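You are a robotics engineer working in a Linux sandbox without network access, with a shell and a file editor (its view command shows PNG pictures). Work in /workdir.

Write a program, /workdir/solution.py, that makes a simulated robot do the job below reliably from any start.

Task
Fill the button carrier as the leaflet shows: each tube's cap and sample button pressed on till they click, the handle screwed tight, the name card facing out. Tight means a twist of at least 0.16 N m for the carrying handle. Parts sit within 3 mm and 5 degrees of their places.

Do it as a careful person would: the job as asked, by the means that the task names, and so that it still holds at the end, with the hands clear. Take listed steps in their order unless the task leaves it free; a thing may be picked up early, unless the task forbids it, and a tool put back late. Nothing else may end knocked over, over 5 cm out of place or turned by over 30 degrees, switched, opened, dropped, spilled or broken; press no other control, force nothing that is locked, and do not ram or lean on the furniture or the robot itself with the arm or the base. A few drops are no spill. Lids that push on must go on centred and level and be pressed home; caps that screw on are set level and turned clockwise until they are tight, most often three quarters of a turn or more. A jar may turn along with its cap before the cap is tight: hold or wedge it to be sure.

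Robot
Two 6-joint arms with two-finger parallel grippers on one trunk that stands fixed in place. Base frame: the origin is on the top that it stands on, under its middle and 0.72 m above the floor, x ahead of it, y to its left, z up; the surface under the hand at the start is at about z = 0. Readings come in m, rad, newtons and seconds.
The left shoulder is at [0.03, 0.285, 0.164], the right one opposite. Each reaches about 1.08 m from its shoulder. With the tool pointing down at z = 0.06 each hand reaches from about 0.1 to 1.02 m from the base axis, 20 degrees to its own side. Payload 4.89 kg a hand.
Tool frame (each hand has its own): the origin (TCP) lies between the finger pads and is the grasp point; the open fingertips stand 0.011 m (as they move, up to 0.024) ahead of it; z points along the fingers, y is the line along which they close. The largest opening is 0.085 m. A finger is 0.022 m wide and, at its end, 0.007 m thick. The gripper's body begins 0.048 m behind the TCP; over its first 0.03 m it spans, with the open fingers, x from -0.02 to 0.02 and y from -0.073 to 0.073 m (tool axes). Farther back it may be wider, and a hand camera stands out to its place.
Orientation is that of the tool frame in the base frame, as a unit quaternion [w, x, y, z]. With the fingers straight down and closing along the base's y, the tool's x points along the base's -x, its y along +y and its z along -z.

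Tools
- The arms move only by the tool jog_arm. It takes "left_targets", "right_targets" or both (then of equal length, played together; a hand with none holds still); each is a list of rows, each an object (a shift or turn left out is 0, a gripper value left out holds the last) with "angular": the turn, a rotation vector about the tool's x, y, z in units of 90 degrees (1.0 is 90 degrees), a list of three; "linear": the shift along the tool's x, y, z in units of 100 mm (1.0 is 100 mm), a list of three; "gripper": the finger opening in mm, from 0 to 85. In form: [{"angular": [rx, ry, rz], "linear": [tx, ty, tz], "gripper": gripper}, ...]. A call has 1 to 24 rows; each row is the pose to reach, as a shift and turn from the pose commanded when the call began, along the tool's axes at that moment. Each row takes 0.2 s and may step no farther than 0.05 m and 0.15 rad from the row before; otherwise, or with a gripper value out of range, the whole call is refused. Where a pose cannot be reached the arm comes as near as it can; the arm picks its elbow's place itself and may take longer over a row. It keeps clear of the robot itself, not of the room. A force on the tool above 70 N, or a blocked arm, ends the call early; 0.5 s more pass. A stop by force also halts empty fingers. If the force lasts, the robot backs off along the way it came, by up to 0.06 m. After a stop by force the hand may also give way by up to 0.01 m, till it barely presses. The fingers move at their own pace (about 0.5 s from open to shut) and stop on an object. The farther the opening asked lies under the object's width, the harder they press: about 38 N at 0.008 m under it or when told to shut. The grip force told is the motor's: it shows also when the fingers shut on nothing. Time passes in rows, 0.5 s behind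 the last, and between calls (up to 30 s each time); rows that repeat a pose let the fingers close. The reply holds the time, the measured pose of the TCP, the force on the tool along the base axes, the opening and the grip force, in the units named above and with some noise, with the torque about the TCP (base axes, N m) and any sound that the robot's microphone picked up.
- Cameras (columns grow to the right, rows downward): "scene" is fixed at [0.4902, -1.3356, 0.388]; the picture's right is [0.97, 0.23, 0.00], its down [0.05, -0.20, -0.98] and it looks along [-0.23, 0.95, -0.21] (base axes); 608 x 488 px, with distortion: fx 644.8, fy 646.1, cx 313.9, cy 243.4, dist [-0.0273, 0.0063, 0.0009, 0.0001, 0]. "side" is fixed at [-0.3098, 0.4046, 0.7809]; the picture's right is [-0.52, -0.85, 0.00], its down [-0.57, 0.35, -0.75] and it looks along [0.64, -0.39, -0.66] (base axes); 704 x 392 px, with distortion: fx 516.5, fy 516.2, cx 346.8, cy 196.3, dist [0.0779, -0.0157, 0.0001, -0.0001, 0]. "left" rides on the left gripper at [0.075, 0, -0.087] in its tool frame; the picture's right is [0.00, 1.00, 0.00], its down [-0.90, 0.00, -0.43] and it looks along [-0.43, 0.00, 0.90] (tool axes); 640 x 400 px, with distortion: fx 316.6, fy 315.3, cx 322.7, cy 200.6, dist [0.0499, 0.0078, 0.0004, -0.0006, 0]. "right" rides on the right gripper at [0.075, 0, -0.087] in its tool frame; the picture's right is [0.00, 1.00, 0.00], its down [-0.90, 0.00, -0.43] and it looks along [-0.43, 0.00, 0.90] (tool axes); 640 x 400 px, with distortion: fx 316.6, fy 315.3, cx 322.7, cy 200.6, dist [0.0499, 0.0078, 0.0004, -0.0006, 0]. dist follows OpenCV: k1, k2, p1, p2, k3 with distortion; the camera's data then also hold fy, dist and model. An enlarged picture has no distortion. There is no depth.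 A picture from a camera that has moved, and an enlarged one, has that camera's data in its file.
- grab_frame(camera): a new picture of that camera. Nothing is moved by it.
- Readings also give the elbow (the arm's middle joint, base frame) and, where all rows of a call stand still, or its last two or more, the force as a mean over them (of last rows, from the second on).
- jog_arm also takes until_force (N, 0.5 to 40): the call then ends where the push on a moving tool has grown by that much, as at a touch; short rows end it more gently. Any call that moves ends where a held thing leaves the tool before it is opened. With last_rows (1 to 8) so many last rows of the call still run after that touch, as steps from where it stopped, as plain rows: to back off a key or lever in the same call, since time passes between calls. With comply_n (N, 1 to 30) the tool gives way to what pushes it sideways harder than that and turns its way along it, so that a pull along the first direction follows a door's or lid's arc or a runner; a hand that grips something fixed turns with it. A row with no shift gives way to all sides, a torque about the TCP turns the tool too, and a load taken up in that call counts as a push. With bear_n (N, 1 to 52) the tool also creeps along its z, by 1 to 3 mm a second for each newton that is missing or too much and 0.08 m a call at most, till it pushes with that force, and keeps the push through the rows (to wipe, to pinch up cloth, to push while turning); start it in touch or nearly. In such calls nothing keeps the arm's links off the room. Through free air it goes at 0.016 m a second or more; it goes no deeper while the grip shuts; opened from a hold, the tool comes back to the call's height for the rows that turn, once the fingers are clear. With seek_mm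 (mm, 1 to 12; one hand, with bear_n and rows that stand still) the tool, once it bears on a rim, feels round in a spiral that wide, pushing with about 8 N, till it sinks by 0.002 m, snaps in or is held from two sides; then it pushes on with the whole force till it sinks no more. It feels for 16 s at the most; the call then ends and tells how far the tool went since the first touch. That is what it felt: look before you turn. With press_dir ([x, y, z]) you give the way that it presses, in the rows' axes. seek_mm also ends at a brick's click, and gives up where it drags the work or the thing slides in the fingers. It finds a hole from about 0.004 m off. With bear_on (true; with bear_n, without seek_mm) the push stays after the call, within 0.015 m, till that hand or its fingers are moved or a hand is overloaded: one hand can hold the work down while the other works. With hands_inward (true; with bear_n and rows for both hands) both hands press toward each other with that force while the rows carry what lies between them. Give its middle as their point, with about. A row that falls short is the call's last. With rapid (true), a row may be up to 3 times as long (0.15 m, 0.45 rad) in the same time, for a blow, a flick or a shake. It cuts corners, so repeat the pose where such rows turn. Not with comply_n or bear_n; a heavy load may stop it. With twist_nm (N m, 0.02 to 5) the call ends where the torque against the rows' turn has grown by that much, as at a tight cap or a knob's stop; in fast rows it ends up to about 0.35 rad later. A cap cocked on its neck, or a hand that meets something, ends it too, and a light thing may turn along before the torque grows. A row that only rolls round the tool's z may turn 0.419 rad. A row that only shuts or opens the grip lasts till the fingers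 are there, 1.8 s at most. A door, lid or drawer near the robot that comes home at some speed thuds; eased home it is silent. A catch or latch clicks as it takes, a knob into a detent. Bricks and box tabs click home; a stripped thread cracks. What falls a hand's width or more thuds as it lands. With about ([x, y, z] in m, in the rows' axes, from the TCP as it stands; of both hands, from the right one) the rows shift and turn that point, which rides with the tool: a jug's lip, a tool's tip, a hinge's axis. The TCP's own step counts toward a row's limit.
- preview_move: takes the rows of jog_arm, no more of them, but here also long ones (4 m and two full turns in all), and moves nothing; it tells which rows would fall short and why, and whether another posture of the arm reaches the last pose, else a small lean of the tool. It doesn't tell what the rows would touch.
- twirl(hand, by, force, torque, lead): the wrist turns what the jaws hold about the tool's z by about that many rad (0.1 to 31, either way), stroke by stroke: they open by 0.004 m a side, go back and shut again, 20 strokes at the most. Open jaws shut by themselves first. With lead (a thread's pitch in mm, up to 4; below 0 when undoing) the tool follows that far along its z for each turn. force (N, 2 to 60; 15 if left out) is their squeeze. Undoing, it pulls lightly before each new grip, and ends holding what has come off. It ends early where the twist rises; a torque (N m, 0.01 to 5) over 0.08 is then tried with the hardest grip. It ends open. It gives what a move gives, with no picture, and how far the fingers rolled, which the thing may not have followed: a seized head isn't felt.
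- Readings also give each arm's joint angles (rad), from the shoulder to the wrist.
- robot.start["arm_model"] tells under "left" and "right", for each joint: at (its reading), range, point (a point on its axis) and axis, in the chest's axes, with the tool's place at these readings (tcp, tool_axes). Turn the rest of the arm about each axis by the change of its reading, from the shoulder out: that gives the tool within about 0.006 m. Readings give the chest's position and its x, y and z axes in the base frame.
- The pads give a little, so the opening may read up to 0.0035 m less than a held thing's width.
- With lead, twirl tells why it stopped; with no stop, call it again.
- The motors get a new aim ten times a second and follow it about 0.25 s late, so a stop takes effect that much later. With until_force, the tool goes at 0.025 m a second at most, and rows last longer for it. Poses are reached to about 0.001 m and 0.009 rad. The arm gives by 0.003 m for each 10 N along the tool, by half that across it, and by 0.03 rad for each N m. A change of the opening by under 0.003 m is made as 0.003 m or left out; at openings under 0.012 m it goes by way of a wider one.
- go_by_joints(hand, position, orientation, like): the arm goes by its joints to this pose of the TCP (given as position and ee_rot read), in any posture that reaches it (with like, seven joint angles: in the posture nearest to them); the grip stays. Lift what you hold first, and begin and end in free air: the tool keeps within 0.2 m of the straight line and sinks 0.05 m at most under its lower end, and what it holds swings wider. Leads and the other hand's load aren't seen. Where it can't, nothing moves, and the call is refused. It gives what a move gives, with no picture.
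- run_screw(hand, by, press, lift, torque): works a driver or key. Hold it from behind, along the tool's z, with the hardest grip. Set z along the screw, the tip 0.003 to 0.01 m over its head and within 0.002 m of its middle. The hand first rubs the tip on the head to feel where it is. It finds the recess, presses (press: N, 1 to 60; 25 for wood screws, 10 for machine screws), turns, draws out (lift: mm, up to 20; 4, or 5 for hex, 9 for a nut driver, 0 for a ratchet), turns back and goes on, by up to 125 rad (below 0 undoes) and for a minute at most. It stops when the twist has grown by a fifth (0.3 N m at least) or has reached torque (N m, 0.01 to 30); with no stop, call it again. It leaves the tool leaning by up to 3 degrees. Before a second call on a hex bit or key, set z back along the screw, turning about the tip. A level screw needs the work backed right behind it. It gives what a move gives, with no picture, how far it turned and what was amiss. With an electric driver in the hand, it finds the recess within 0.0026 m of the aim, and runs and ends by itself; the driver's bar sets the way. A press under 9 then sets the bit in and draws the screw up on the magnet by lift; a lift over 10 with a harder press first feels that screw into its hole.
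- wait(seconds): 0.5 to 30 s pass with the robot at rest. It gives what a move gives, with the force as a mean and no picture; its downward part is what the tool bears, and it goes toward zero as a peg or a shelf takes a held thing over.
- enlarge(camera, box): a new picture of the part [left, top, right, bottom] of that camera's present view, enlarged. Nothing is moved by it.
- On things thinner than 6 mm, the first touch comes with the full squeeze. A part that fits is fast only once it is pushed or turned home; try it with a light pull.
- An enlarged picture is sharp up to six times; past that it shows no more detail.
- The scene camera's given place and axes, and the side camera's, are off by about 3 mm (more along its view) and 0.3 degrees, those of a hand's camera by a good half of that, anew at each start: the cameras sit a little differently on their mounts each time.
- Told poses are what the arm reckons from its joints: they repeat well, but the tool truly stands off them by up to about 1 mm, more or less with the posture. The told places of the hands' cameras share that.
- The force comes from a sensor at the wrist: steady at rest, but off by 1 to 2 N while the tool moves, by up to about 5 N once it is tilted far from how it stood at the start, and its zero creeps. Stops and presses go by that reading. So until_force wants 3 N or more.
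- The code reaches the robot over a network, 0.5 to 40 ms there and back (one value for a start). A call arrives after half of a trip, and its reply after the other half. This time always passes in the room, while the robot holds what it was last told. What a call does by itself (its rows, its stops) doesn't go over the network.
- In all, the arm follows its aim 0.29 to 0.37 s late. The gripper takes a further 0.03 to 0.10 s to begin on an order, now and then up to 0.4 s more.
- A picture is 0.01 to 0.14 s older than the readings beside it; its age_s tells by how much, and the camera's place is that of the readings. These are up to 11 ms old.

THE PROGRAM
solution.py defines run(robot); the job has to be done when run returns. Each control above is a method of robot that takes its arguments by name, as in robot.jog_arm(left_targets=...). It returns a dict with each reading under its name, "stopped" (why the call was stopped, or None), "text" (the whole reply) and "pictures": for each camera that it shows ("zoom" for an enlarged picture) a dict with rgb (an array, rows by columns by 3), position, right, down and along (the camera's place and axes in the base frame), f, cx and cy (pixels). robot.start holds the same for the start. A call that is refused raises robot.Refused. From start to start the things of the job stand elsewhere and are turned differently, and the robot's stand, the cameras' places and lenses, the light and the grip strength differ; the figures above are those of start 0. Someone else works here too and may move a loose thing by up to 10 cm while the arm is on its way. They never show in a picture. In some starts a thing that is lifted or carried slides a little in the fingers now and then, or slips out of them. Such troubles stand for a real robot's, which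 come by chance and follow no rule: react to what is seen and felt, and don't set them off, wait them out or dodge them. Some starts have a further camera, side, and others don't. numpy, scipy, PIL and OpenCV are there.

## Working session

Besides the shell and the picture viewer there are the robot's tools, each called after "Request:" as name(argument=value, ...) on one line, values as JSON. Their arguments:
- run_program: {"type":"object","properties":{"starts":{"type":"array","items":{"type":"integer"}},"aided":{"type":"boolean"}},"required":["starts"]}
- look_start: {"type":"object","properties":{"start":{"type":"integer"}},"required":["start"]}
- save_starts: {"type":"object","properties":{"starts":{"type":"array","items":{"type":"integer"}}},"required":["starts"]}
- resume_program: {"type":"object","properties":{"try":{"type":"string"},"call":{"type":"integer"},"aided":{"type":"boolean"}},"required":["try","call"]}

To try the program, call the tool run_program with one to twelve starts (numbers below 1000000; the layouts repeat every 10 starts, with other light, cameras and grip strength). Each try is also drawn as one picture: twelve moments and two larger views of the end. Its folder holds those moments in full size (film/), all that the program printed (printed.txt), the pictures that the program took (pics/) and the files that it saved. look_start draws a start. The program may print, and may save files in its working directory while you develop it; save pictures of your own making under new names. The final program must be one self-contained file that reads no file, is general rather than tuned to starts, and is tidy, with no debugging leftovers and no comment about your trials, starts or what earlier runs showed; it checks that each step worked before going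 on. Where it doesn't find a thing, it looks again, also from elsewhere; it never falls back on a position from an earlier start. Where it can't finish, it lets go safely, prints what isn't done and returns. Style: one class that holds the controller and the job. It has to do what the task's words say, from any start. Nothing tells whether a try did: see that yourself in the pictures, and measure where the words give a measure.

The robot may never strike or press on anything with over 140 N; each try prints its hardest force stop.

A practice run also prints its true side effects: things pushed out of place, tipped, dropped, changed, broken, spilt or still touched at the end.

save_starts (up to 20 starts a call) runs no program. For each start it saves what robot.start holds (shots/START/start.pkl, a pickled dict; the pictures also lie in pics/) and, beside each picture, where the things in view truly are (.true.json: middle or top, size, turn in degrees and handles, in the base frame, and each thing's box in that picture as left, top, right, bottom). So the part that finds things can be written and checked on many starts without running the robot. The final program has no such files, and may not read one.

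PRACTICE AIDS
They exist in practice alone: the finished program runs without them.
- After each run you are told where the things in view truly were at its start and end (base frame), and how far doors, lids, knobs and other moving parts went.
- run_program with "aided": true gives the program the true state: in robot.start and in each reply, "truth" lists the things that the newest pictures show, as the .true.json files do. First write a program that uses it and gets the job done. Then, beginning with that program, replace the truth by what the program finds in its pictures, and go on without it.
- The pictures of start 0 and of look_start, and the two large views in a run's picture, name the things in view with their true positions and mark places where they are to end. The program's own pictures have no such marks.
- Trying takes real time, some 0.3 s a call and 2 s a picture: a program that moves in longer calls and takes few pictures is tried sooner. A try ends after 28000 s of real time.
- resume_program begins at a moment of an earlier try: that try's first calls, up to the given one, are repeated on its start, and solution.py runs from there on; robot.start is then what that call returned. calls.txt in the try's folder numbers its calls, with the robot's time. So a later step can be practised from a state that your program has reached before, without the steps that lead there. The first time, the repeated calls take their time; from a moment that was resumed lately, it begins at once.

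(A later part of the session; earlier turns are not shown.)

```bash
cd /workdir; ls; wc -l src/*.py; cat mk.sh
```

```text
base0.py
bcases.pkl
bound.pkl
bscore.pkl
d1.txt
d2.txt
d8.py
dev.py
devlog.py
dry.py
dryc.py
exp1.py
exp2.py
exp3.py
exp_collect.py
fail4.pkl
fail5.pkl
fail8.pkl
final_1.py
fv.py
hcases.pkl
holdcases.pkl
holdcases2.pkl
holds.pkl
lg.sh
lib.py
lint.py
meas.py
mk.sh
mont.py
old_carrier.py
pics
runs
rv.py
shots
solution.py
src
src_v1
src_v2
src_v3
src_v4
src_v5
src_v6
src_v7
src_v8
start0
t1.py
t10.py
t11.py
t12.py
t13.py
t14.py
t15.py
t16.py
t17.py
t18.py
t19.py
t2.py
t20.py
t21.py
t22.py
t23.py
t24.py
t25.py
t26.py
t27.py
t28.py
t29.py
t3.py
t30.py
t31.py
t32.py
t33.py
t34.py
t35.py
t36.py
t37.py
t38.py
t39.py
t4.py
t40.py
t41.py
t42.py
t43.py
t44.py
t45.py
t46.py
t47.py
t48.py
t49.py
t5.py
t50.py
t51.py
t52.py
t53.py
t54.py
t55.py
t56.py
t57.py
t58.py
t59.py
t6.py
t60.py
t61.py
t62.py
t63.py
t64.py
t65.py
t66.py
t67.py
t68.py
t69.py
t7.py
t70.py
t71.py
t72.py
t73.py
t74.py
t75.py
t76.py
t77.py
t78.py
t79.py
t8.py
t80.py
t81.py
t82.py
t83.py
t84.py
t9.py
v
x.py
x_card.py
x_drop.py
x_harness.py
x_mast.py
x_way.py
    13 src/00_head.py
   218 src/10_geom.py
   245 src/20_view.py
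   293 src/30_find.py
   121 src/35_fallen.py
   128 src/40_parts.py
   294 src/50_motion.py
   826 src/60_job.py
  2138 total
#!/bin/bash
# mk.sh dev [run part] [extra.py] | final
cd /workdir
if [ "$1" = final ]; then cat src/*.py | grep -v '^ *[a-z_]*\.last = \|^ *self\.located = ' > solution.py; else cat src/*.py devlog.py > solution.py; [ -n "$2" ] && echo "RESUME=('$2','$3')" >> solution.py; fi
[ -n "$4" ] && cat $4 >> solution.py
python3 -c "import solution"
```

```bash
cd /workdir; cat src/00_head.py src/50_motion.py
```

```text
"""Fills the button carrier as its leaflet shows."""
import contextlib
import itertools
from types import SimpleNamespace

import cv2
import numpy as np
from numpy.linalg import norm
from scipy.ndimage import uniform_filter1d
from scipy.optimize import least_squares, linear_sum_assignment
from scipy.sparse import coo_matrix
from scipy.sparse.csgraph import dijkstra
from scipy.spatial.transform import Rotation


# ---------------------------------------------------------------- the controller and the job

class CarrierJob:
    def __init__(self, robot):
        self.robot = robot
        self.state = robot.start
        self.random = np.random.default_rng(0)
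        self.things = {}
        self.parts = {(kind, colour): SimpleNamespace(kind=kind, colour=colour, name=f"{colour or ''} {kind}".strip(), top=None,
                                                      axes=np.eye(3), home=None, face=-1, not_at=[], doubted=False, rests=[],
                                                      fallen=False, placed=False, done=False)
                      for kind in HOLD for colour in (COLOURS if kind in COLOURED else [None])}
        self.carrier = None
        self.layout = None
        self.clicked = False
        self.wall = 0.58
        self.edge = np.inf
        self.floor = 0.17
        self.held = {hand: None for hand in HANDS}
        self.barred = {hand: [] for hand in HANDS}
        self.gains = {hand: np.ones(3) for hand in HANDS}
        self.correction = {hand: np.zeros(6) for hand in HANDS}
        self.cameras = {}
        for hand in HANDS:
            view, (tcp, axes) = make_view(robot.start["pictures"][hand]), self.pose(hand)
            view.eye, view.axes = (view.eye - tcp) @ axes, axes.T @ view.axes
            self.cameras[hand] = view

    # -- readings

    def call(self, control, **arguments):
        reply = getattr(self.robot, control)(**arguments)
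        if "left_position" in reply:
            self.state = reply
        self.clicked |= any(sound in str(reply.get("heard")) for sound in ("snap", "click"))
        return reply

    def pose(self, hand):
        w, x, y, z = self.state[hand + "_ee_rot"]
        return np.array(self.state[hand + "_position"]), Rotation.from_quat([x, y, z, w]).as_matrix()

    def joints(self, hand):
        return np.delete(self.state[hand + "_joint angles"], 2)

    def width(self, hand):
        return self.state[hand + "_grip_width"]

    def force(self, hand):
        return np.array(self.state[hand + "_ft_force"])

    # -- keeping clear

    def obstacles(self, ignore=()):
        return [s for name, solids in self.things.items() if name not in ignore for s in solids]

    def shoulder_room(self, hand, swings):
        """The least room that the shoulder has on its way from here to each of these angles."""
        now = self.joints(hand)[0]
        steps = now + np.arange(-120, 121) * 0.04
        centres, radii = link_balls(forward(hand, np.c_[steps, np.zeros((len(steps), 5))])[2][1:2], 0.02)
        room = (distance_to(centres, self.obstacles(["leaflet"])) - radii).min(1) - 0.002
        room = np.where(room >= room[120] - 0.001, np.maximum(room, 0.001), room)
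        return np.interp(swings, steps, np.r_[np.minimum.accumulate(room[120::-1])[:0:-1], np.minimum.accumulate(room[120:])])

    def spare(self, hand, q, width=None, loaded=True, ignore=(), others=None):
        """For rows of joint angles: the room left beyond the least that has to be kept.

        There is a row of results for each posture of the other arm in others, if that is given.
        """
        q = np.atleast_2d(q)
        postures = [self.joints(OTHER[hand])] if others is None else others
        result = np.full((len(postures), len(q)), -1.0)
        good = joints_allowed(np.nan_to_num(q, nan=9))
        if good.any():
            tcp, axes, links = forward(hand, q[good])
            load = self.held[hand].balls if loaded and self.held[hand] else np.empty((0, 4))
            balls = np.vstack([load, gripper_balls(self.width(hand) if width is None else width)])
            tool = tcp[:, None] + balls[:, :3] @ axes.transpose(0, 2, 1)
            arm, arm_radii = link_balls(links[2:])
            wrist, wrist_radii = link_balls(links[5:])
            body, radii = np.concatenate([tool, arm], 1), np.r_[balls[:, 3], arm_radii + 0.002]
            front, front_radii = np.concatenate([tool, wrist], 1), np.r_[balls[:, 3], wrist_radii]
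            gaps = [distance_to(body, self.obstacles(ignore)) - radii - 0.002,
                    distance_to(body, POST) - radii - 0.006 * (np.arange(len(radii)) >= len(load)),
                    distance_to(front, FEET) - front_radii,
                    self.wall - body[..., 1] - radii - 0.012,
                    4 * (np.maximum(front[..., 2] - self.floor, front[..., 0] - self.edge) - front_radii),
                    link_distance(tool, links[4]) - balls[:, 3] - 0.03,
                    10 * (norm((links[6][1] - links[0][1])[:, None, :2], axis=-1) - WRIST_OUT - 0.03)]
            gaps += [link_distance(front, link) - front_radii - keep for link, keep in zip(links, (0.03, 0.038, 0.037))]
            gaps += [np.abs(q[good] - posture) @ LEVER[:, None] - 0.05 for posture in self.barred[hand]]
            own, keep = np.min([g.min(1) for g in gaps], 0), np.where(np.arange(len(radii)) < len(balls), 0.016, 0.026)
            for row, posture in zip(result, postures):
                row[good] = np.minimum(own, (distance_to(body, arm_solids(OTHER[hand], posture)) - radii - keep).min(1))
            result[:, good] = np.where(self.shoulder_room(hand, q[good, 0]) > 0, result[:, good], -1)
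        return result[0] if others is None else result

    def route(self, hand, goal, keep):
        """Joint angles from here to goal with clear straight stretches between them, or None."""
        ends = np.array([self.joints(hand), goal])
        at_ends = self.spare(hand, ends)
        if at_ends[1] < 0:
            return None

        def clear(a, b):
            q = np.linspace(a, b, int(np.abs(b - a) @ LEVER / 0.015) + 2)
            away = np.abs(q[:, None] - ends) @ LEVER
            return np.all(self.spare(hand, q) >= np.minimum(keep, (at_ends - 0.001 + 0.05 * away).min(1)))

        if clear(*ends):
            return ends
        tcp, axes, _ = forward(hand, ends)
        outward = unit((tcp - FOOT * MIRROR[hand]) * [1, 1, 0])
        near = np.vstack([inverse(hand, tcp + up * Z + out * outward - back * axes[:, :, 2], axes)
                          for up in (0.0, 0.05, 0.1, 0.2) for out, back in ((0, 0), (0.05, 0), (0.12, 0), (0, 0.06))])
        loose = self.random.uniform([ends[:, 0].min() - 0.5, -0.8, 0.6, 0, 0, 0], [ends[:, 0].max() + 0.5, 0.6, 2.3, 0, 0, 0], (300, 6))
        mix = ends[0] + self.random.random((len(loose), 1)) * (ends[1] - ends[0])
        loose[:, 3] = loose[:, 1] + loose[:, 2] - (mix[:, 1] + mix[:, 2] - mix[:, 3])
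        loose[:, 4:] = mix[:, 4:]
        near, loose = near[self.spare(hand, near) > keep / 2], loose[self.spare(hand, loose) > keep + 0.01]
        nodes = np.vstack([ends, near, loose[:40]])
        cost = norm((nodes[:, None] - nodes) * LEVER, axis=-1) + 0.05
        checked = set()
        for _ in range(200):
            length, before = dijkstra(cost, indices=0, return_predecessors=True)
            if not np.isfinite(length[1]):
                return None
            path = [1]
            while path[0] != 0:
                path.insert(0, before[path[0]])
            for a, b in zip(path, path[1:]):
                if (a, b) not in checked and not clear(nodes[a], nodes[b]):
                    cost[a, b] = cost[b, a] = 0
                    break
                checked.add((a, b))
            else:
                return nodes[path]
        return None

    def low_way(self, hand, goal, up):
        """Poses that lift the held part just clear and bring it to goal low over bare table, where a fall does least harm."""
        now, (tcp, tool), load, cell = self.joints(hand), self.pose(hand), self.held[hand].balls, 0.012
        rises = tcp + np.arange(0.006, 0.07, 0.002)[:, None] * up
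        lifted = rises[:, 2] + (load[:, :3] @ tool[2] - load[:, 3]).min() > 0.005
        start, end = rises[np.argmax(lifted & (self.spare(hand, inverse(hand, rises, tool)) > 0.004))], forward(hand, goal)[0][0]
        length, ahead = norm((end - start)[:2]), unit((end - start) * [1, 1, 0] + 1e-6 * X)
        angle = np.abs(goal - now).sum() + 1e-6
        count = int(max(length / cell, angle / 0.25)) + 1
        steps = np.arange(-7, count + 8)
        share = np.clip(steps / count, 0, 1)
        heights = np.sort(np.r_[start[2] + LEVELS, end[2]])
        points = (at(start, 0) + (share * length + (steps - share * count) * cell)[:, None, None, None] * ahead
                  + cell * np.arange(-10, 11)[:, None, None] * np.cross(Z, ahead) + heights[:, None] * Z)
        axes = forward(hand, now + share[:, None] * (goal - now))[1]
        room = np.array([self.spare(hand, inverse(hand, layer.reshape(-1, 3), a)).reshape(layer.shape[:2]) for layer, a in zip(points, axes)])
        first, last = (7, 10, np.searchsorted(heights, start[2])), (7 + count, 10, np.searchsorted(heights, end[2]))
        keep = np.minimum(0.005, np.min([max(room[c], 0) - 0.001 + 0.1 * norm(points - points[c], axis=-1) for c in (first, last)], 0))
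        fall = points[..., 2] + (load[:, :3] @ axes[:, 2].T - load[:, 3:]).min(0)[:, None, None]
        crowd = np.exp(-distance_to(points[:, :, :1] * [1, 1, 0], self.obstacles() + POST + FEET) / 0.03)
        risk = 1 + 50 * fall * (1 + 2 * crowd) + 1500 * np.maximum(0.015 - room, 0)
        cells = cheapest_way(points, np.where((room > keep) & (fall > 0.004), risk, np.inf), first, last)
        if cells is None:
            return None
        turned = np.r_[0, np.cumsum(Rotation.from_matrix(axes[1:] @ axes[:-1].transpose(0, 2, 1)).magnitude() + 1e-9)]
        rows = paced(np.vstack([np.r_[tcp, 0], np.c_[points[cells], turned[cells[0]]]]))
        axes = forward(hand, now + np.interp(rows[:, 3], turned, share)[:, None] * (goal - now))[1]
        return list(zip(rows[:, :3], axes))

    def parking(self, hand):
        """Where this arm is and where else it can wait."""
        return np.vstack([self.joints(hand), PARKED[self.spare(hand, PARKED, others=[PARKED[1]])[0] > 0.015]])

    # -- moving

    def jog(self, hand, poses, opening=None, **options):
        """One jog through poses given in the base frame; False if it is stopped or falls short."""
        tcp, axes = self.pose(hand)
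        rows = [{"linear": (10 * (p - tcp) @ axes).tolist(),
                 "angular": (Rotation.from_matrix(axes.T @ r).as_rotvec() * 2 / np.pi).tolist()} for p, r in poses]
        if opening is not None:
            rows = [dict(row, gripper=1000 * opening) for row in rows]
        reply = self.call("jog_arm", **{hand + "_targets": rows}, **options)
        if "out of reach" in reply["text"] and norm(self.pose(hand)[0] - poses[-1][0]) > 0.002:
            nearest = np.argmin([norm(p - self.pose(hand)[0]) for p, _ in poses])
            self.barred[hand] += [q for q in inverse(hand, *poses[min(nearest + 2, len(poses) - 1)]) if np.isfinite(q).all()]
            return False
        return not reply["stopped"]

    def follow(self, hand, poses, opening=None, **options):
        return all(self.jog(hand, poses[first:first + 22], opening, **options) for first in range(0, len(poses), 22))

    def slide(self, hand, goal, goal_axes=None, step=0.025, **options):
        """A straight move of the tool."""
        tcp, axes = self.pose(hand)
        spin = np.zeros(3) if goal_axes is None else Rotation.from_matrix(goal_axes @ axes.T).as_rotvec()
        count = int(1.5 * max(norm(goal - tcp) / step, norm(spin) / 0.12)) + 1
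        poses = [(tcp + t * (goal - tcp), turn(spin, t) @ axes) for t in eased(count)]
        return self.follow(hand, poses + poses[-1:], **options)

    def set_fingers(self, hand, opening):
        self.call("jog_arm", **{hand + "_targets": [{"gripper": 1000 * opening}] * 2})
        return self.width(hand)

    def travel(self, hand, path, opening=None):
        """Moves along a route."""
        rows = []
        for a, b in zip(path, path[1:]):
            tcp, axes, _ = forward(hand, np.linspace(a, b, 21))
            spin = Rotation.from_matrix(axes[1:] @ axes[:-1].transpose(0, 2, 1)).magnitude()
            count = int(30 * max(norm(np.diff(tcp, axis=0), axis=1).max() / 0.042, spin.max() / 0.125)) + 1
            rows += [a + t * (b - a) for t in eased(count)] + [b]
        tcp, axes, _ = forward(hand, np.array(rows))
        return self.follow(hand, list(zip(tcp, axes)), opening) and norm(self.pose(hand)[0] - tcp[-1]) < 0.01

    def go(self, hand, goal):
        for keep in (0.015, 0.004):
            path = self.route(hand, goal, keep)
            if path is not None:
                return self.travel(hand, path)
        return False

    def make_way(self, hand, q, **model):
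        """Moves the other arm aside, if need be, so that this one has room in all these postures."""
        other = OTHER[hand]
        places = self.parking(other)
        room = np.minimum(self.spare(hand, q, others=places, **model).min(1), 0.05)
        gap = [(distance_to(link_balls(forward(hand, q)[2][4:])[0], arm_solids(other, place))).min() for place in places]
        merit = room + 0.1 * np.minimum(gap, 0.22) - 0.002 * np.abs(places - places[0]) @ LEVER
        for i in np.argsort(-merit):
            if room[i] < 0:
                break
            if i == 0 or self.go(other, places[i]):
                return True
        return False

    # -- looking

    def snap(self, hand, box=None):
        if box is None:
            picture = self.call("grab_frame", camera=hand)["pictures"][hand]
        else:
            picture = self.call("enlarge", camera=hand, box=box)["pictures"]["zoom"]
        return corrected(make_view(picture, self.gains[hand]), self.correction[hand])

    def snap_at(self, hand, point, radius):
        """An enlarged picture of what lies within radius of the point."""
        tcp, axes = self.pose(hand)
        camera, point = self.cameras[hand], (point - tcp) @ axes
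        size = np.array(camera.rgb.shape[1::-1])
        depth = (point - camera.eye) @ camera.axes[:, 2]
        half = size / size[1] * np.clip(camera.lens[0, 0] * radius / depth, size[1] / 10, size[1] / 2)
        middle = np.clip(project(camera, point), half, size - half)
        return self.snap(hand, [int(round(v)) for v in np.r_[middle - half, middle + half]])

    def look_at(self, hand, target, distance, facing=-Z, spread=0.03, ignore=(), within=2.0):
        """Brings the hand's camera to where nothing hides the target; False if there is no such place."""
        axes = np.array([pointing_down(yaw, tilt) for yaw in np.radians(np.arange(0, 360, 15))
                         for tilt in np.radians(np.arange(-25, 60, 10))])
        sight = axes @ SIGHT
        eyes = target - distance * sight
        q = inverse(hand, eyes - axes @ CAMERA_AT, axes)
        spare = self.spare(hand, q)
        cost = 2 * norm(sight - facing, axis=1) + 0.5 * norm((q - self.joints(hand)) * LEVER, axis=1) + 10 * np.maximum(0.04 - spare, 0)
        corners = target + spread * np.array([X, -X, Y, -Y])
        lines = eyes[:, None, None] + np.linspace(0.05, 0.9, 20)[:, None, None] * (corners - eyes[:, None, None])
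        cost += 1.5 * (distance_to(lines, self.obstacles(ignore)).min(1) <= 0).mean(1)
        tried = 0
        for i in sorted(np.flatnonzero((spare > 0.012) & (norm(sight - facing, axis=1) < within)), key=lambda i: cost[i]):
            blinds = arm_solids(hand, q[i])[:7] + arm_solids(OTHER[hand], self.joints(OTHER[hand])) + POST
            if distance_to(lines[i], blinds).min() > 0.001:
                if self.go(hand, q[i]):
                    return True
                tried += 1
                if tried == 3:
                    break
        return False

    def stand_at(self, hand, eye, yaw, tilt):
        """Brings the hand's camera to this place; the angles are the tool's, in degrees."""
        axes = pointing_down(*np.radians([yaw, tilt]))
        q = inverse(hand, eye - axes @ CAMERA_AT, axes)[0]
        return self.spare(hand, q)[0] > 0.005 and self.go(hand, q)

    def calibrate(self, hand, shots):
        """Finds how the camera sits on its mount from pictures of the open fingers, given with the tool's poses."""
        def scene(shift):
            return [(corrected(view, np.r_[shift, 0, 0, 0]), finger_outline(*pose, 0.085)) for view, pose in shots]

        shift, share = fit_outlines(scene, np.zeros(3), black_edge, (0.005, 0.002, 0.0015))
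        if share > 0.5:
            self.correction[hand][:3] += shift
        return share > 0.5
```

```bash
cd /workdir; sed -n 1,420p src/60_job.py
```

```text
    # -- what is where

    def note(self, part, top, axes=np.eye(3)):
        part.top, part.axes = top, axes
        self.things[part.name] = part_solids(part.kind, top, axes)

    def note_carrier(self, place):
        self.carrier = place
        axes = turn(Z, place[2])
        self.things["carrier"] = [solid(at(place, CARRIER_TOP / 2), np.r_[CARRIER_HALF, CARRIER_TOP / 2], axes=axes)]
        self.things["holder"] = [solid(at(place, HOLDER_HALF[2]) + axes @ HOLDER, HOLDER_HALF, axes=axes)]
        for part in self.parts.values():
            if part.placed:
                self.note(part, self.seat(part), axes)

    def seat(self, part):
        """Where the top of a part belongs."""
        offset = HOLES[self.layout.index(part.colour)] if part.colour else HOLDER * (part.kind == "card")
        return at(self.carrier, HOLD[part.kind].seated) + turn(Z, self.carrier[2]) @ offset

    def detect(self, part, view, near, half):
        """The pose in which the view shows a part that is still to be fitted, within half of near; or None."""
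        if part.kind == "card":
            return find_card(view, near, half)
        tops = find_round(view, part.kind, part.colour, at(near, ROUND[part.kind].top), half)
        wrong = part.not_at + [p.top for p in self.parts.values() if p.kind != part.kind and p.top is not None]
        tops = [top for top in tops if all(norm((top - other)[:2]) > 0.015 for other in wrong)]
        if part.kind == "tube":
            tops = [top for top in tops if side_shows(view, part.kind, part.colour, top)]
        return (tops[0], np.eye(3)) if tops else None

    def take_in(self, view, parts):
        """Notes those of the parts that the view shows, and gives the others."""
        missing = []
        for part in parts:
            near, half = ZONES[part.kind] if part.top is None else (part.top, 0.13)
            pose = self.detect(part, view, near, half)
            if pose is None:
                missing.append(part)
            else:
                self.note(part, *pose)
                part.home = pose
        for part in parts:
            if part.home:
                self.note_stand(part)
        return missing

    def note_stand(self, part):
        """Notes a part's piece of what it stands in; a rack or a strip runs toward its nearest fellow."""
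        top, axes = part.home
        ways = [p.home[0] - top for p in self.parts.values() if p.kind == part.kind and p.home and p is not part]
        if ways:
            axes = turn(Z, np.arctan2(*min(ways, key=norm)[1::-1]))
        self.things[part.name + "'s stand"] = stand_solids(part.kind, top, axes)

    def nearest_hands(self, point):
        return sorted(HANDS, key=lambda hand: norm(self.pose(hand)[0] - point) + bool(self.held[hand]))

    def hands_over(self, target, distance=0.38):
        """Points a hand's camera at a place from one side after another, and gives that hand each time."""
        for facing, hand in itertools.product((-Z - 0.2 * X, -Z + 0.4 * Y, -Z - 0.4 * Y, -Z - 0.6 * X), self.nearest_hands(target)):
            if self.look_at(hand, target, distance, unit(facing)):
                yield hand

    def views_of(self, target, distance=0.38):
        return map(self.snap, self.hands_over(target, distance))

    def search(self, part):
        """Looks for a part round where it was last seen, and notes where its fellows are as well."""
        if part.kind == "card":
            return self.search_card(part)
        if not part.fallen:
            fellows = [p for p in self.parts.values()
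                       if p.kind == part.kind and p.top is not None and not (p.placed or p.fallen or p is part)]
            for view in self.views_of(at(ZONES[part.kind][0] if part.top is None else part.top, 0.03)):
                self.take_in(view, fellows)
                if not self.take_in(view, [part]):
                    return
        if part.top is None or not self.locate(part):
            raise RuntimeError(f"the {part.name} is not to be seen")

    def search_card(self, part):
        """Finds the card and its printed side: in its holder or on the table if it may have got there, else in its stand."""
        if part.fallen:
            slots = [(self.seat(part), turn(Z, self.carrier[2]), [-1]), (*part.home, (1, -1))]
            if any(self.view_card(part, *slot) for slot in slots if not lies_flat(part)) or self.view_flat_card(part):
                return
        for view in self.views_of(at(part.home[0] if part.home else ZONES["card"][0], 0.03)):
            if not self.take_in(view, [part]) and self.view_card(part, *part.home, (1, -1)):
                return
        raise RuntimeError("the card is not to be seen")

    def view_card(self, part, top, axes, sides):
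        """Looks at the face of the card near a pose from these sides, and notes it; False if it doesn't show there."""
        middle, pictures = top - 0.02 * Z, 0
        for distance, aside, side in itertools.product((0.25, 0.36), (0, 0.55, -0.55), sides):
            facing = unit(aside * axes[:, 1] - 0.6 * side * axes[:, 0] - Z)
            for hand in self.nearest_hands(middle):
                if pictures < 3 and self.look_at(hand, middle, distance, facing, ignore=[part.name], within=0.25):
                    view, pictures = self.snap_at(hand, middle, 0.065), pictures + 1
                    pose = fit_card(view, top, axes, (0.0, 0.15, -0.15))
                    if pose is not None:
                        self.note(part, *pose)
                        part.face = printed_side(view, *pose)
                        return True
                    break
        return False

    def view_flat_card(self, part):
        """Finds the card where it lies on the table, and notes it; False if it doesn't show there."""
        near = at(card_middle(part.top, part.axes), CARD_HALF[0])
        for hand in self.hands_over(near):
            pose = find_sheet(self.snap(hand), *card_pose(near, flat_axes(0, part.face)), 0.2, 90)
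            if pose is None:
                continue
            view = self.snap_at(hand, card_middle(*pose), 0.07)
            pose = find_sheet(view, *pose, 0.01, 8) or pose
            pose = max(pose, card_pose(card_middle(*pose), pose[1] @ turn(X, np.pi)), key=lambda pose: ink(view, *pose))
            if printed_side(view, *pose) != part.face:
                # Its back doesn't show where its top is, but a card that topples keeps the way that its ends point.
                over = turn(Y if pose[1][:, 1] @ part.axes[:, 1] > 0 else Z, np.pi)
                pose = card_pose(card_middle(*pose), pose[1] @ over)
            self.note(part, *pose)
            return True
        return False

    def close_views(self, part, point):
        """Enlarged pictures of where a part may lie, from three sides if there is room."""
        views, size = [], ROUND[part.kind].height
        for hand, axes in itertools.product(self.nearest_hands(point), YAWS[::8]):
            if len(views) < 3 and self.look_at(hand, point, 0.25 + 0.55 * size, unit(0.65 * axes[:, 0] - Z), 0.015, [part.name]):
                view = self.snap_at(hand, point, 0.05 + 0.7 * size)
                views += [view] * all(norm(view.eye - other.eye) > 0.07 for other in views)
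        return views

    def leads(self, part):
        """Points near which a fallen part may lie: under where it was last, then toward each unexplained patch of its colour."""
        yield at(part.top, 0.05)
        alike = [p.name for p in self.parts.values() if p.colour == part.colour and p is not part]
        names = alike + ["leaflet", "holder"] + ["carrier"] * (part.kind == "handle")
        known = [s for name in names for s in self.things.get(name, [])] + FEET + POST
        for target in [at(part.top, 0.02)] * 3 + LOOKOUTS:
            for hand in self.nearest_hands(target):
                if self.look_at(hand, target, 0.42, unit(0.5 * turn(Z, 2 * np.pi * self.random.random()) @ X - Z)):
                    points = [ray[7] for ray in stray_rays(self.snap(hand), part)
                              if distance_to(ray, known).min() > 0.002 and distance_to(ray[0], [TABLE]) == 0]
                    yield from sorted(points, key=lambda point: norm(point - part.top))[:2]
                    break

    def raise_hands(self, height):
        for hand in sorted(HANDS, key=lambda hand: -self.pose(hand)[0][2]):
            tcp, axes = self.pose(hand)
            way = inverse(hand, np.linspace(tcp, at(tcp, height), 7)[2:], axes)
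            if tcp[2] < height and self.make_way(hand, way, ignore=list(self.things)):
                self.slide(hand, at(tcp, height))

    def sightings(self, part):
        """For one lead after another: how well a fallen round part shows near it, and in what pose."""
        taken = [s for p in self.parts.values() if p is not part for s in self.things.get(p.name, [])] + self.things["carrier"]
        taken += [upright(self.carrier, 0.09, 0.08)] * (part.kind == "handle")
        nests, tried = [self.seat(part) + 0.003 * Z, part.home[0]], []
        for point in self.leads(part):
            if sum(norm((point - other)[:2]) < 0.03 for other in tried) > 1:
                continue
            tried.append(point)
            views = []
            for _ in range(2):
                views = (self.close_views(part, point) + views)[:3]
                top, axes, score = fit_fallen(views, part, point, taken, nests) if len(views) > 1 else (point, DOWN, 0)
                self.located = top, axes, score, len(views)
                point = top - heart_depth(part.kind) * axes[:, 2]
                if score < 0.25:
                    break
            yield score, top, axes

    def locate(self, part):
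        """Finds a round part that has fallen, wherever and however it lies; False if it can't."""
        part.fallen, floor, found = True, 0.13 + 0.4 * ROUND[part.kind].height, []
        self.raise_hands(floor + 0.03)
        self.floor = floor
        try:
            for sighting in self.sightings(part):
                found.append(sighting)
                if sighting[0] > 0.42:
                    break
        finally:
            self.floor = 0.0
        score, top, axes = max(found, key=lambda sighting: sighting[0])
        if score < 0.3:
            self.things.pop(part.name, None)
            return False
        lowest = underside(placed_balls(part.kind, top, axes))
        self.note(part, top - lowest * Z * (lowest < 0.003), axes)
        return True

    def search_carrier(self, first=()):
        near = ZONES["carrier"][0] if self.carrier is None else at(self.carrier, 0)
        for view in itertools.chain(first, self.views_of(near)):
            place = find_carrier(view, near, 0.15)
            if place is not None:
                if self.carrier is not None:
                    place[2] = self.carrier[2] + wrap(2 * (place[2] - self.carrier[2])) / 2
                return self.note_carrier(place)
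        raise RuntimeError("the carrier is not to be seen")

    def tour(self, hand, posts):
        """Pictures from several posts, which also serve to calibrate the camera."""
        shots = [(self.snap(hand), self.pose(hand)) for eye, tilt in posts if self.stand_at(hand, np.array(eye), 0, tilt)]
        if not shots or not self.calibrate(hand, shots):
            raise RuntimeError(f"the {hand} camera doesn't show the fingers where they should be")
        self.gains[hand] = white_balance([view for view, _ in shots])
        for view, _ in shots:
            view.rgb *= self.gains[hand]
        return [corrected(view, self.correction[hand]) for view, _ in shots]

    def read_leaflet(self, views):
        for view in itertools.chain(views, self.views_of(ZONES["leaflet"][0], 0.48)):
            found = find_leaflet(view)
            if found is None:
                continue
            foot, axes = found
            sheet = solid(foot + LEAFLET_HALF[0] * axes[:, 0], LEAFLET_HALF, rounding=0.003, axes=axes)
            behind = solid(at(foot + 2 * LEAFLET_HALF[0] * axes[:, 0], 0.13), (0.015, LEAFLET_HALF[1], 0.13), axes=axes @ turn(Y, np.pi / 2 - LEAFLET_LEAN))
            self.things["leaflet"] = [sheet, behind]
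            self.layout = read_plan(view, foot + axes @ PLAN_AT, axes)
            if self.layout is None and self.look_at("right", foot + axes @ PLAN_AT, 0.4):
                self.layout = read_plan(self.snap_at("right", foot + axes @ PLAN_AT, 0.07), foot + axes @ PLAN_AT, axes)
            if self.layout:
                return
        raise RuntimeError("the leaflet can't be read")

    def survey(self):
        """Finds everything from well above it."""
        self.things["leaflet"] = [solid((0.52, -0.35, 0.12), (0.18, 0.35, 0.15))]
        self.slide("right", at(self.pose("right")[0], 0.36))
        views = self.tour("right", POSTS["right"])
        for kind in ("button", "cap", "handle", "card"):
            missing = [part for part in self.parts.values() if part.kind == kind]
            for view in views:
                missing = self.take_in(view, missing)
        self.read_leaflet(views[::-1])
        self.search_carrier(views)
        if self.parts["handle", None].top is None:
            self.search(self.parts["handle", None])
        views = self.tour("left", POSTS["left"])
        self.wall = max(self.wall, *(table_end(view, np.array([0.35, 0.6, 0]), Y, (0.3, 0.12)) for view in views))
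        missing = [part for part in self.parts.values() if part.top is None]
        for view in views:
            missing = self.take_in(view, missing)
        for part in missing:
            if part.top is None and part.kind != "card":
                self.search(part)
        self.floor = 0.0

    # -- picking up and carrying

    def goals(self, part):
        """The poses in which a part may be set in its place."""
        turns = [turn(Z, self.carrier[2] + np.pi * (part.face > 0))] if part.kind == "card" else YAWS
        return [(self.seat(part), axes) for axes in turns]

    def options(self, hand, grasp, poses, rises, width, ignore, least=0.0):
        """For each pose of a part: the arm's joint angles with the tool raised so, and what its lack of room costs."""
        tcp, axes = map(np.array, zip(*(tool_for(grasp, *pose) for pose in poses)))
        q = np.array([inverse(hand, tcp + rise, axes) for rise in rises])
        places = self.parking(OTHER[hand])
        room = self.spare(hand, q.reshape(-1, 6), width, False, ignore, places).reshape(len(places), len(rises), -1).min(1).max(0)
        usable = (room > least) & (np.abs(q[0] - q[-1]).max(1) < 1)
        return q, np.where(usable, 60 * np.maximum(0.012 - room, 0), np.inf)

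    def place_options(self, hand, grasp, part):
        hold = HOLD[part.kind]
        poses = self.goals(part)
        rises = np.linspace(0 * Z, (hold.hover - hold.seated) * Z, 4)
        below = [p.name for p in self.parts.values() if p.colour == part.colour and part.colour]
        q, cost = self.options(hand, grasp, poses, rises, hold.loose, [part.name] + below, -0.002 * (part.kind == "card"))
        return poses, q, cost

    def find_rests(self, part):
        """Notes where a round part can be put down: a button on the empty rack, whose wood is kind to its pin, others on the bare table.

        Each rest is a tilt, the part's poses with that tilt, and for each pose what it costs to go on from there.
        """
        if part.kind == "button":
            holes = [p.home[0] for p in self.parts.values() if p.kind == "tube"]
            spots = [at((a + b) / 2, RACK_TOP) for a, b in itertools.combinations(holes, 2) if 0.085 < norm(a - b) < 0.11]
        else:
            points = grid_on(0.28 * X, (0.18, 0.42), 0.03).reshape(-1, 3)
            room = distance_to(points, self.obstacles([part.name]) + POST + FEET)
            spots = points[np.argsort(norm(points - part.top, axis=1) - 6 * np.minimum(room, 0.1))[:16:4]]
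        part.rests = []
        for (rank, rest), sign in itertools.product(enumerate(FALLEN[part.kind].rests), (1, -1)):
            if len(spots) and (sign > 0 or rest % 180):
                lean = turn(Y, sign * np.radians(rest))
                balls = placed_balls(part.kind, 0 * Z, lean)
                offset = at(-balls.mean(0), -underside(balls))
                poses = [(spot + yaw @ offset, yaw @ lean) for spot in spots for yaw in YAWS[::2]]
                cost = np.zeros(len(poses))
                if rest == 90 and part.kind != "button":
                    steep = [grasp for grasp in grasps(part.kind) if (lean @ grasp.axes)[2, 2] < -0.7]
                    cost = np.min([self.options(hand, grasp, poses, (0 * Z, LIFT * Z), HOLD[part.kind].open, [part.name])[1]
                                   for grasp in steep for hand in HANDS], 0).clip(0, 3)
                part.rests.append(SimpleNamespace(lean=lean, height=offset[2], poses=poses, cost=2 * rank + cost))

    def rest_options(self, hand, grasp, part):
        hold = HOLD[part.kind]
        if part.kind == "card":
            return ([part.home], *self.options(hand, grasp, [part.home], (0 * Z, LIFT * Z), hold.loose, [part.name, "card's stand"], -0.002))
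        fingers, poses, costs = gripper_balls(hold.width), [], []
        fingers = fingers[fingers[:, 2] > -0.01]
        for rest in part.rests:
            # Where the fingers reach lower than the part, it is let go a little over the surface.
            gap = max((fingers[:, 3] - (grasp.tcp + fingers[:, :3] @ grasp.axes.T) @ rest.lean[2]).max() + 0.001 - rest.height, 0)
            if (rest.lean @ grasp.axes)[2, 2] < -0.3 and gap < 0.008:
                poses += [(top + gap * Z, axes) for top, axes in rest.poses]
                costs += list(rest.cost + 200 * gap)
        if not poses:
            return [None], np.full((1, 1, 6), np.nan), np.array([np.inf])
        q, cost = self.options(hand, grasp, poses, (0 * Z, LIFT * Z, (0.015 + hold.sag) * Z), hold.loose, [part.name], -0.002)
        return poses, q, cost + costs

    def best_plan(self, part, ways, targets, starts=None):
        """Chooses the hand, the grasp and the start that have the most room at both ends of the way; None if none has room."""
        starts = starts or [(part.top, part.axes @ axes) for axes in (YAWS[:1] if part.kind == "card" else YAWS)]
        best = SimpleNamespace(cost=np.inf)
        for grasp, hand in itertools.product(ways, HANDS):
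            if best.cost < grasp.cost + 0.4 and hand == HANDS[0]:
                break
            ups = np.array([axes[:, 2] / 2 if lies_flat(part) else axes @ grasp.up if axes[2, 2] > 0.99 else Z for _, axes in starts])
            pick, pick_cost = self.options(hand, grasp, starts, np.linspace(0 * ups, LIFT * ups, 4), HOLD[part.kind].open,
                                           [part.name], -0.002 * (part.kind == "card"))
            pick_cost += [6 * abs(axes[2] @ grasp.axes[:, 1]) for _, axes in starts]
            if np.isfinite(pick_cost).any():
                _, place, place_cost = targets(hand, grasp, part)
                moves = 0.3 * np.abs(pick[-1][:, None] - place[-1]) @ LEVER + 0.15 * (np.abs(pick[-1] - self.joints(hand)) @ LEVER)[:, None]
                cost = np.nan_to_num(grasp.cost + pick_cost[:, None] + place_cost + moves, nan=np.inf, posinf=np.inf)
                i, k = np.unravel_index(cost.argmin(), cost.shape)
                if cost[i, k] < best.cost:
                    best = SimpleNamespace(cost=cost[i, k], hand=hand, grasp=grasp, start=starts[i], up=ups[i],
                                           direct=targets == self.place_options, postures=np.vstack([place[-1, k], pick[:, i]]))
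        return best if best.cost < np.inf else None

    def plan(self, part):
        """How to bring a part to its place or, failing that, to where it lies better; None if no hand has room."""
        plan = self.best_plan(part, grasps(part.kind), self.place_options)
        if plan is None and part.kind != "card":
            self.find_rests(part)
            plan = self.best_plan(part, makeshift_grasps(part), self.rest_options)
        return plan

    def pushes(self, part):
        """Ways to push a fallen part out of a tight spot, the most useful first: the point behind it, and its shift."""
        balls, others = placed_balls(part.kind, part.top, part.axes), self.obstacles([part.name]) + POST + FEET
        middle, shifts = balls[:, :3].mean(0), np.linspace(0, 0.12, 25)[:, None, None] * [axes[:, 0] for axes in YAWS]
        gaps = (distance_to(shifts[:, :, None] + balls[:, :3], others) - balls[:, 3]).min(2)
        free = np.minimum.accumulate(gaps > min(gaps[0, 0], 0.002) - 0.003)
        room = np.mean([distance_to(middle + shifts + rise * Z, others).clip(0, 0.07) for rise in (0.01, 0.05, 0.09)], 0)
        gains = (free * (room - room[0] - 0.05 * norm(shifts, axis=-1)))[4::5].ravel()
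        for shift in shifts[4::5].reshape(-1, 3)[np.argsort(-gains)[:min(np.sum(gains > 0), 24)]]:
            yield middle - ((middle - balls[:, :3]) @ unit(shift) + balls[:, 3]).max() * unit(shift), shift

    def nudge(self, part):
        """Pushes a fallen part with the shut fingertips to where there is more room round it."""
        tools = np.array([pointing_down(*np.radians(angles)) for angles in itertools.product(range(0, 360, 30), (0, 4, -4, 15, -15, 35, -35))])
        low, leans = underside(placed_balls(part.kind, part.top, part.axes)), np.abs(tools[:, 2, 0])
        grasp = SimpleNamespace(tcp=-tip_of(0.0) * Z, axes=np.eye(3))
        for (behind, shift), aside, hand in itertools.product(self.pushes(part), (0, 0.005, -0.005), HANDS):
            way = unit(shift)
            reach = np.abs(way @ tools[:, :, :2]) @ [0.011, 0.007] + 0.004
            heights = max(low + 0.8 * (behind[2] - low), 0.003) + 0.011 * leans
            tips = at(behind, 0) + aside * np.cross(Z, way) - reach[:, None] * way + heights[:, None] * Z
            moves = [0 * Z, shift / 3, shift * 2 / 3, shift, shift + LIFT * Z, 0.02 * Z, LIFT * Z]
            q, cost = self.options(hand, grasp, list(zip(tips, tools)), moves, 0.0, [part.name])
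            cost = np.where((cost < np.inf) & (tools[:, :, 2] @ way > -0.3), cost + 2 * leans + 0.1 * np.abs(q[-1] - self.joints(hand)) @ LEVER, np.inf)
            best = cost.argmin()
            if cost[best] < np.inf:
                self.set_fingers(hand, 0.0)
                if self.make_way(hand, q[:, best], ignore=[part.name]) and self.go(hand, q[-1, best]):
                    tcp, axes = tool_for(grasp, tips[best], tools[best])
                    if self.slide(hand, tcp, axes, step=0.008, until_force=4):
                        self.slide(hand, tcp + shift, step=0.006, until_force=5)
                    self.note(part, part.top + way * ((self.pose(hand)[0] - tcp) @ way), part.axes)
                    self.slide(hand, self.pose(hand)[0] + LIFT * Z - 0.003 * way, step=0.015)
                    return
        raise RuntimeError(f"no hand has room to push the {part.name} free")

    def edge_pose(self, part):
        """The pose in which a hand has the most room to take the flat card by a corner that juts out over the table's far edge."""
        if self.edge == np.inf:
            near = np.array([0.58, 0.25, 0])
            for view in itertools.islice(self.views_of(near), 2):
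                self.edge = near[0] = table_end(view, near, X, (0.1, 0.05))
        starts = [card_pose(np.array([self.edge - 0.014, y, CARD_HALF[0]]), flat_axes(yaw, part.axes[2, 0]))
                  for y in np.arange(0.05, 0.42, 0.05) for yaw in (-0.6, 0.6) if self.edge < np.inf]
        plan = starts and self.best_plan(part, grasps("card"), self.place_options, starts)
        if not plan:
            raise RuntimeError("no hand has room to take the card at the table's edge")
        return plan.start

    def drag_way(self, part):
        """Poses in which the flat card gets round what stands on the table to the far edge."""
        top, axes = self.edge_pose(part)
        spin, spins = Rotation.from_matrix(part.axes @ axes.T).as_rotvec()[2], np.radians(np.arange(-180, 181, 15))
        table, others = grid_on(card_middle(top, axes) - 0.38 * X, (0.38, 0.5), 0.01), self.obstacles([part.name]) + POST + FEET
        room, headroom = (np.float32(distance_to(table + rise * Z, others)) for rise in (0, 0.09))
        shapes = [np.all(np.abs(grid_on(0 * Z, 0.05, 0.01) @ turn(Z, angle) @ axes) < CARD_HALF + 0.003, -1) for angle in spins]
        gaps = np.dstack([cv2.erode(room, np.uint8(shape)) for shape in shapes])
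        cost = 1 + 3000 * np.maximum(0.015 - gaps, 0) + 100 * np.maximum(0.08 - headroom, 0)[..., None]
        points, start = table[:, :, None] + 0.05 * spins[:, None] * Z, card_middle(part.top, part.axes)
        first = np.unravel_index(norm(points - start - 0.05 * spin * Z, axis=-1).argmin(), cost.shape)
        rows, columns, turns = cheapest_way(points, cost, first, (len(table) - 1, 50, 12))
        way = paced(np.vstack([np.r_[start, spin], np.c_[table[rows, columns], spins[turns]]]))
        return [(part.top, part.axes)] + [card_pose(row[:3], turn(Z, row[3]) @ axes) for row in way]

    def drag(self, part):
        """Drags the flat card under two fingertips toward the table's edge, as far as one hand has room."""
        poses, opening, strokes = self.drag_way(part)[:22], 0.03, []
        for hand, yaw, tilt in itertools.product(HANDS, (0, np.pi), np.radians([0, 15, -15, 35, -35])):
            tool = pointing_down(np.arctan2(part.axes[1, 2], part.axes[0, 2]) + yaw, tilt)
```

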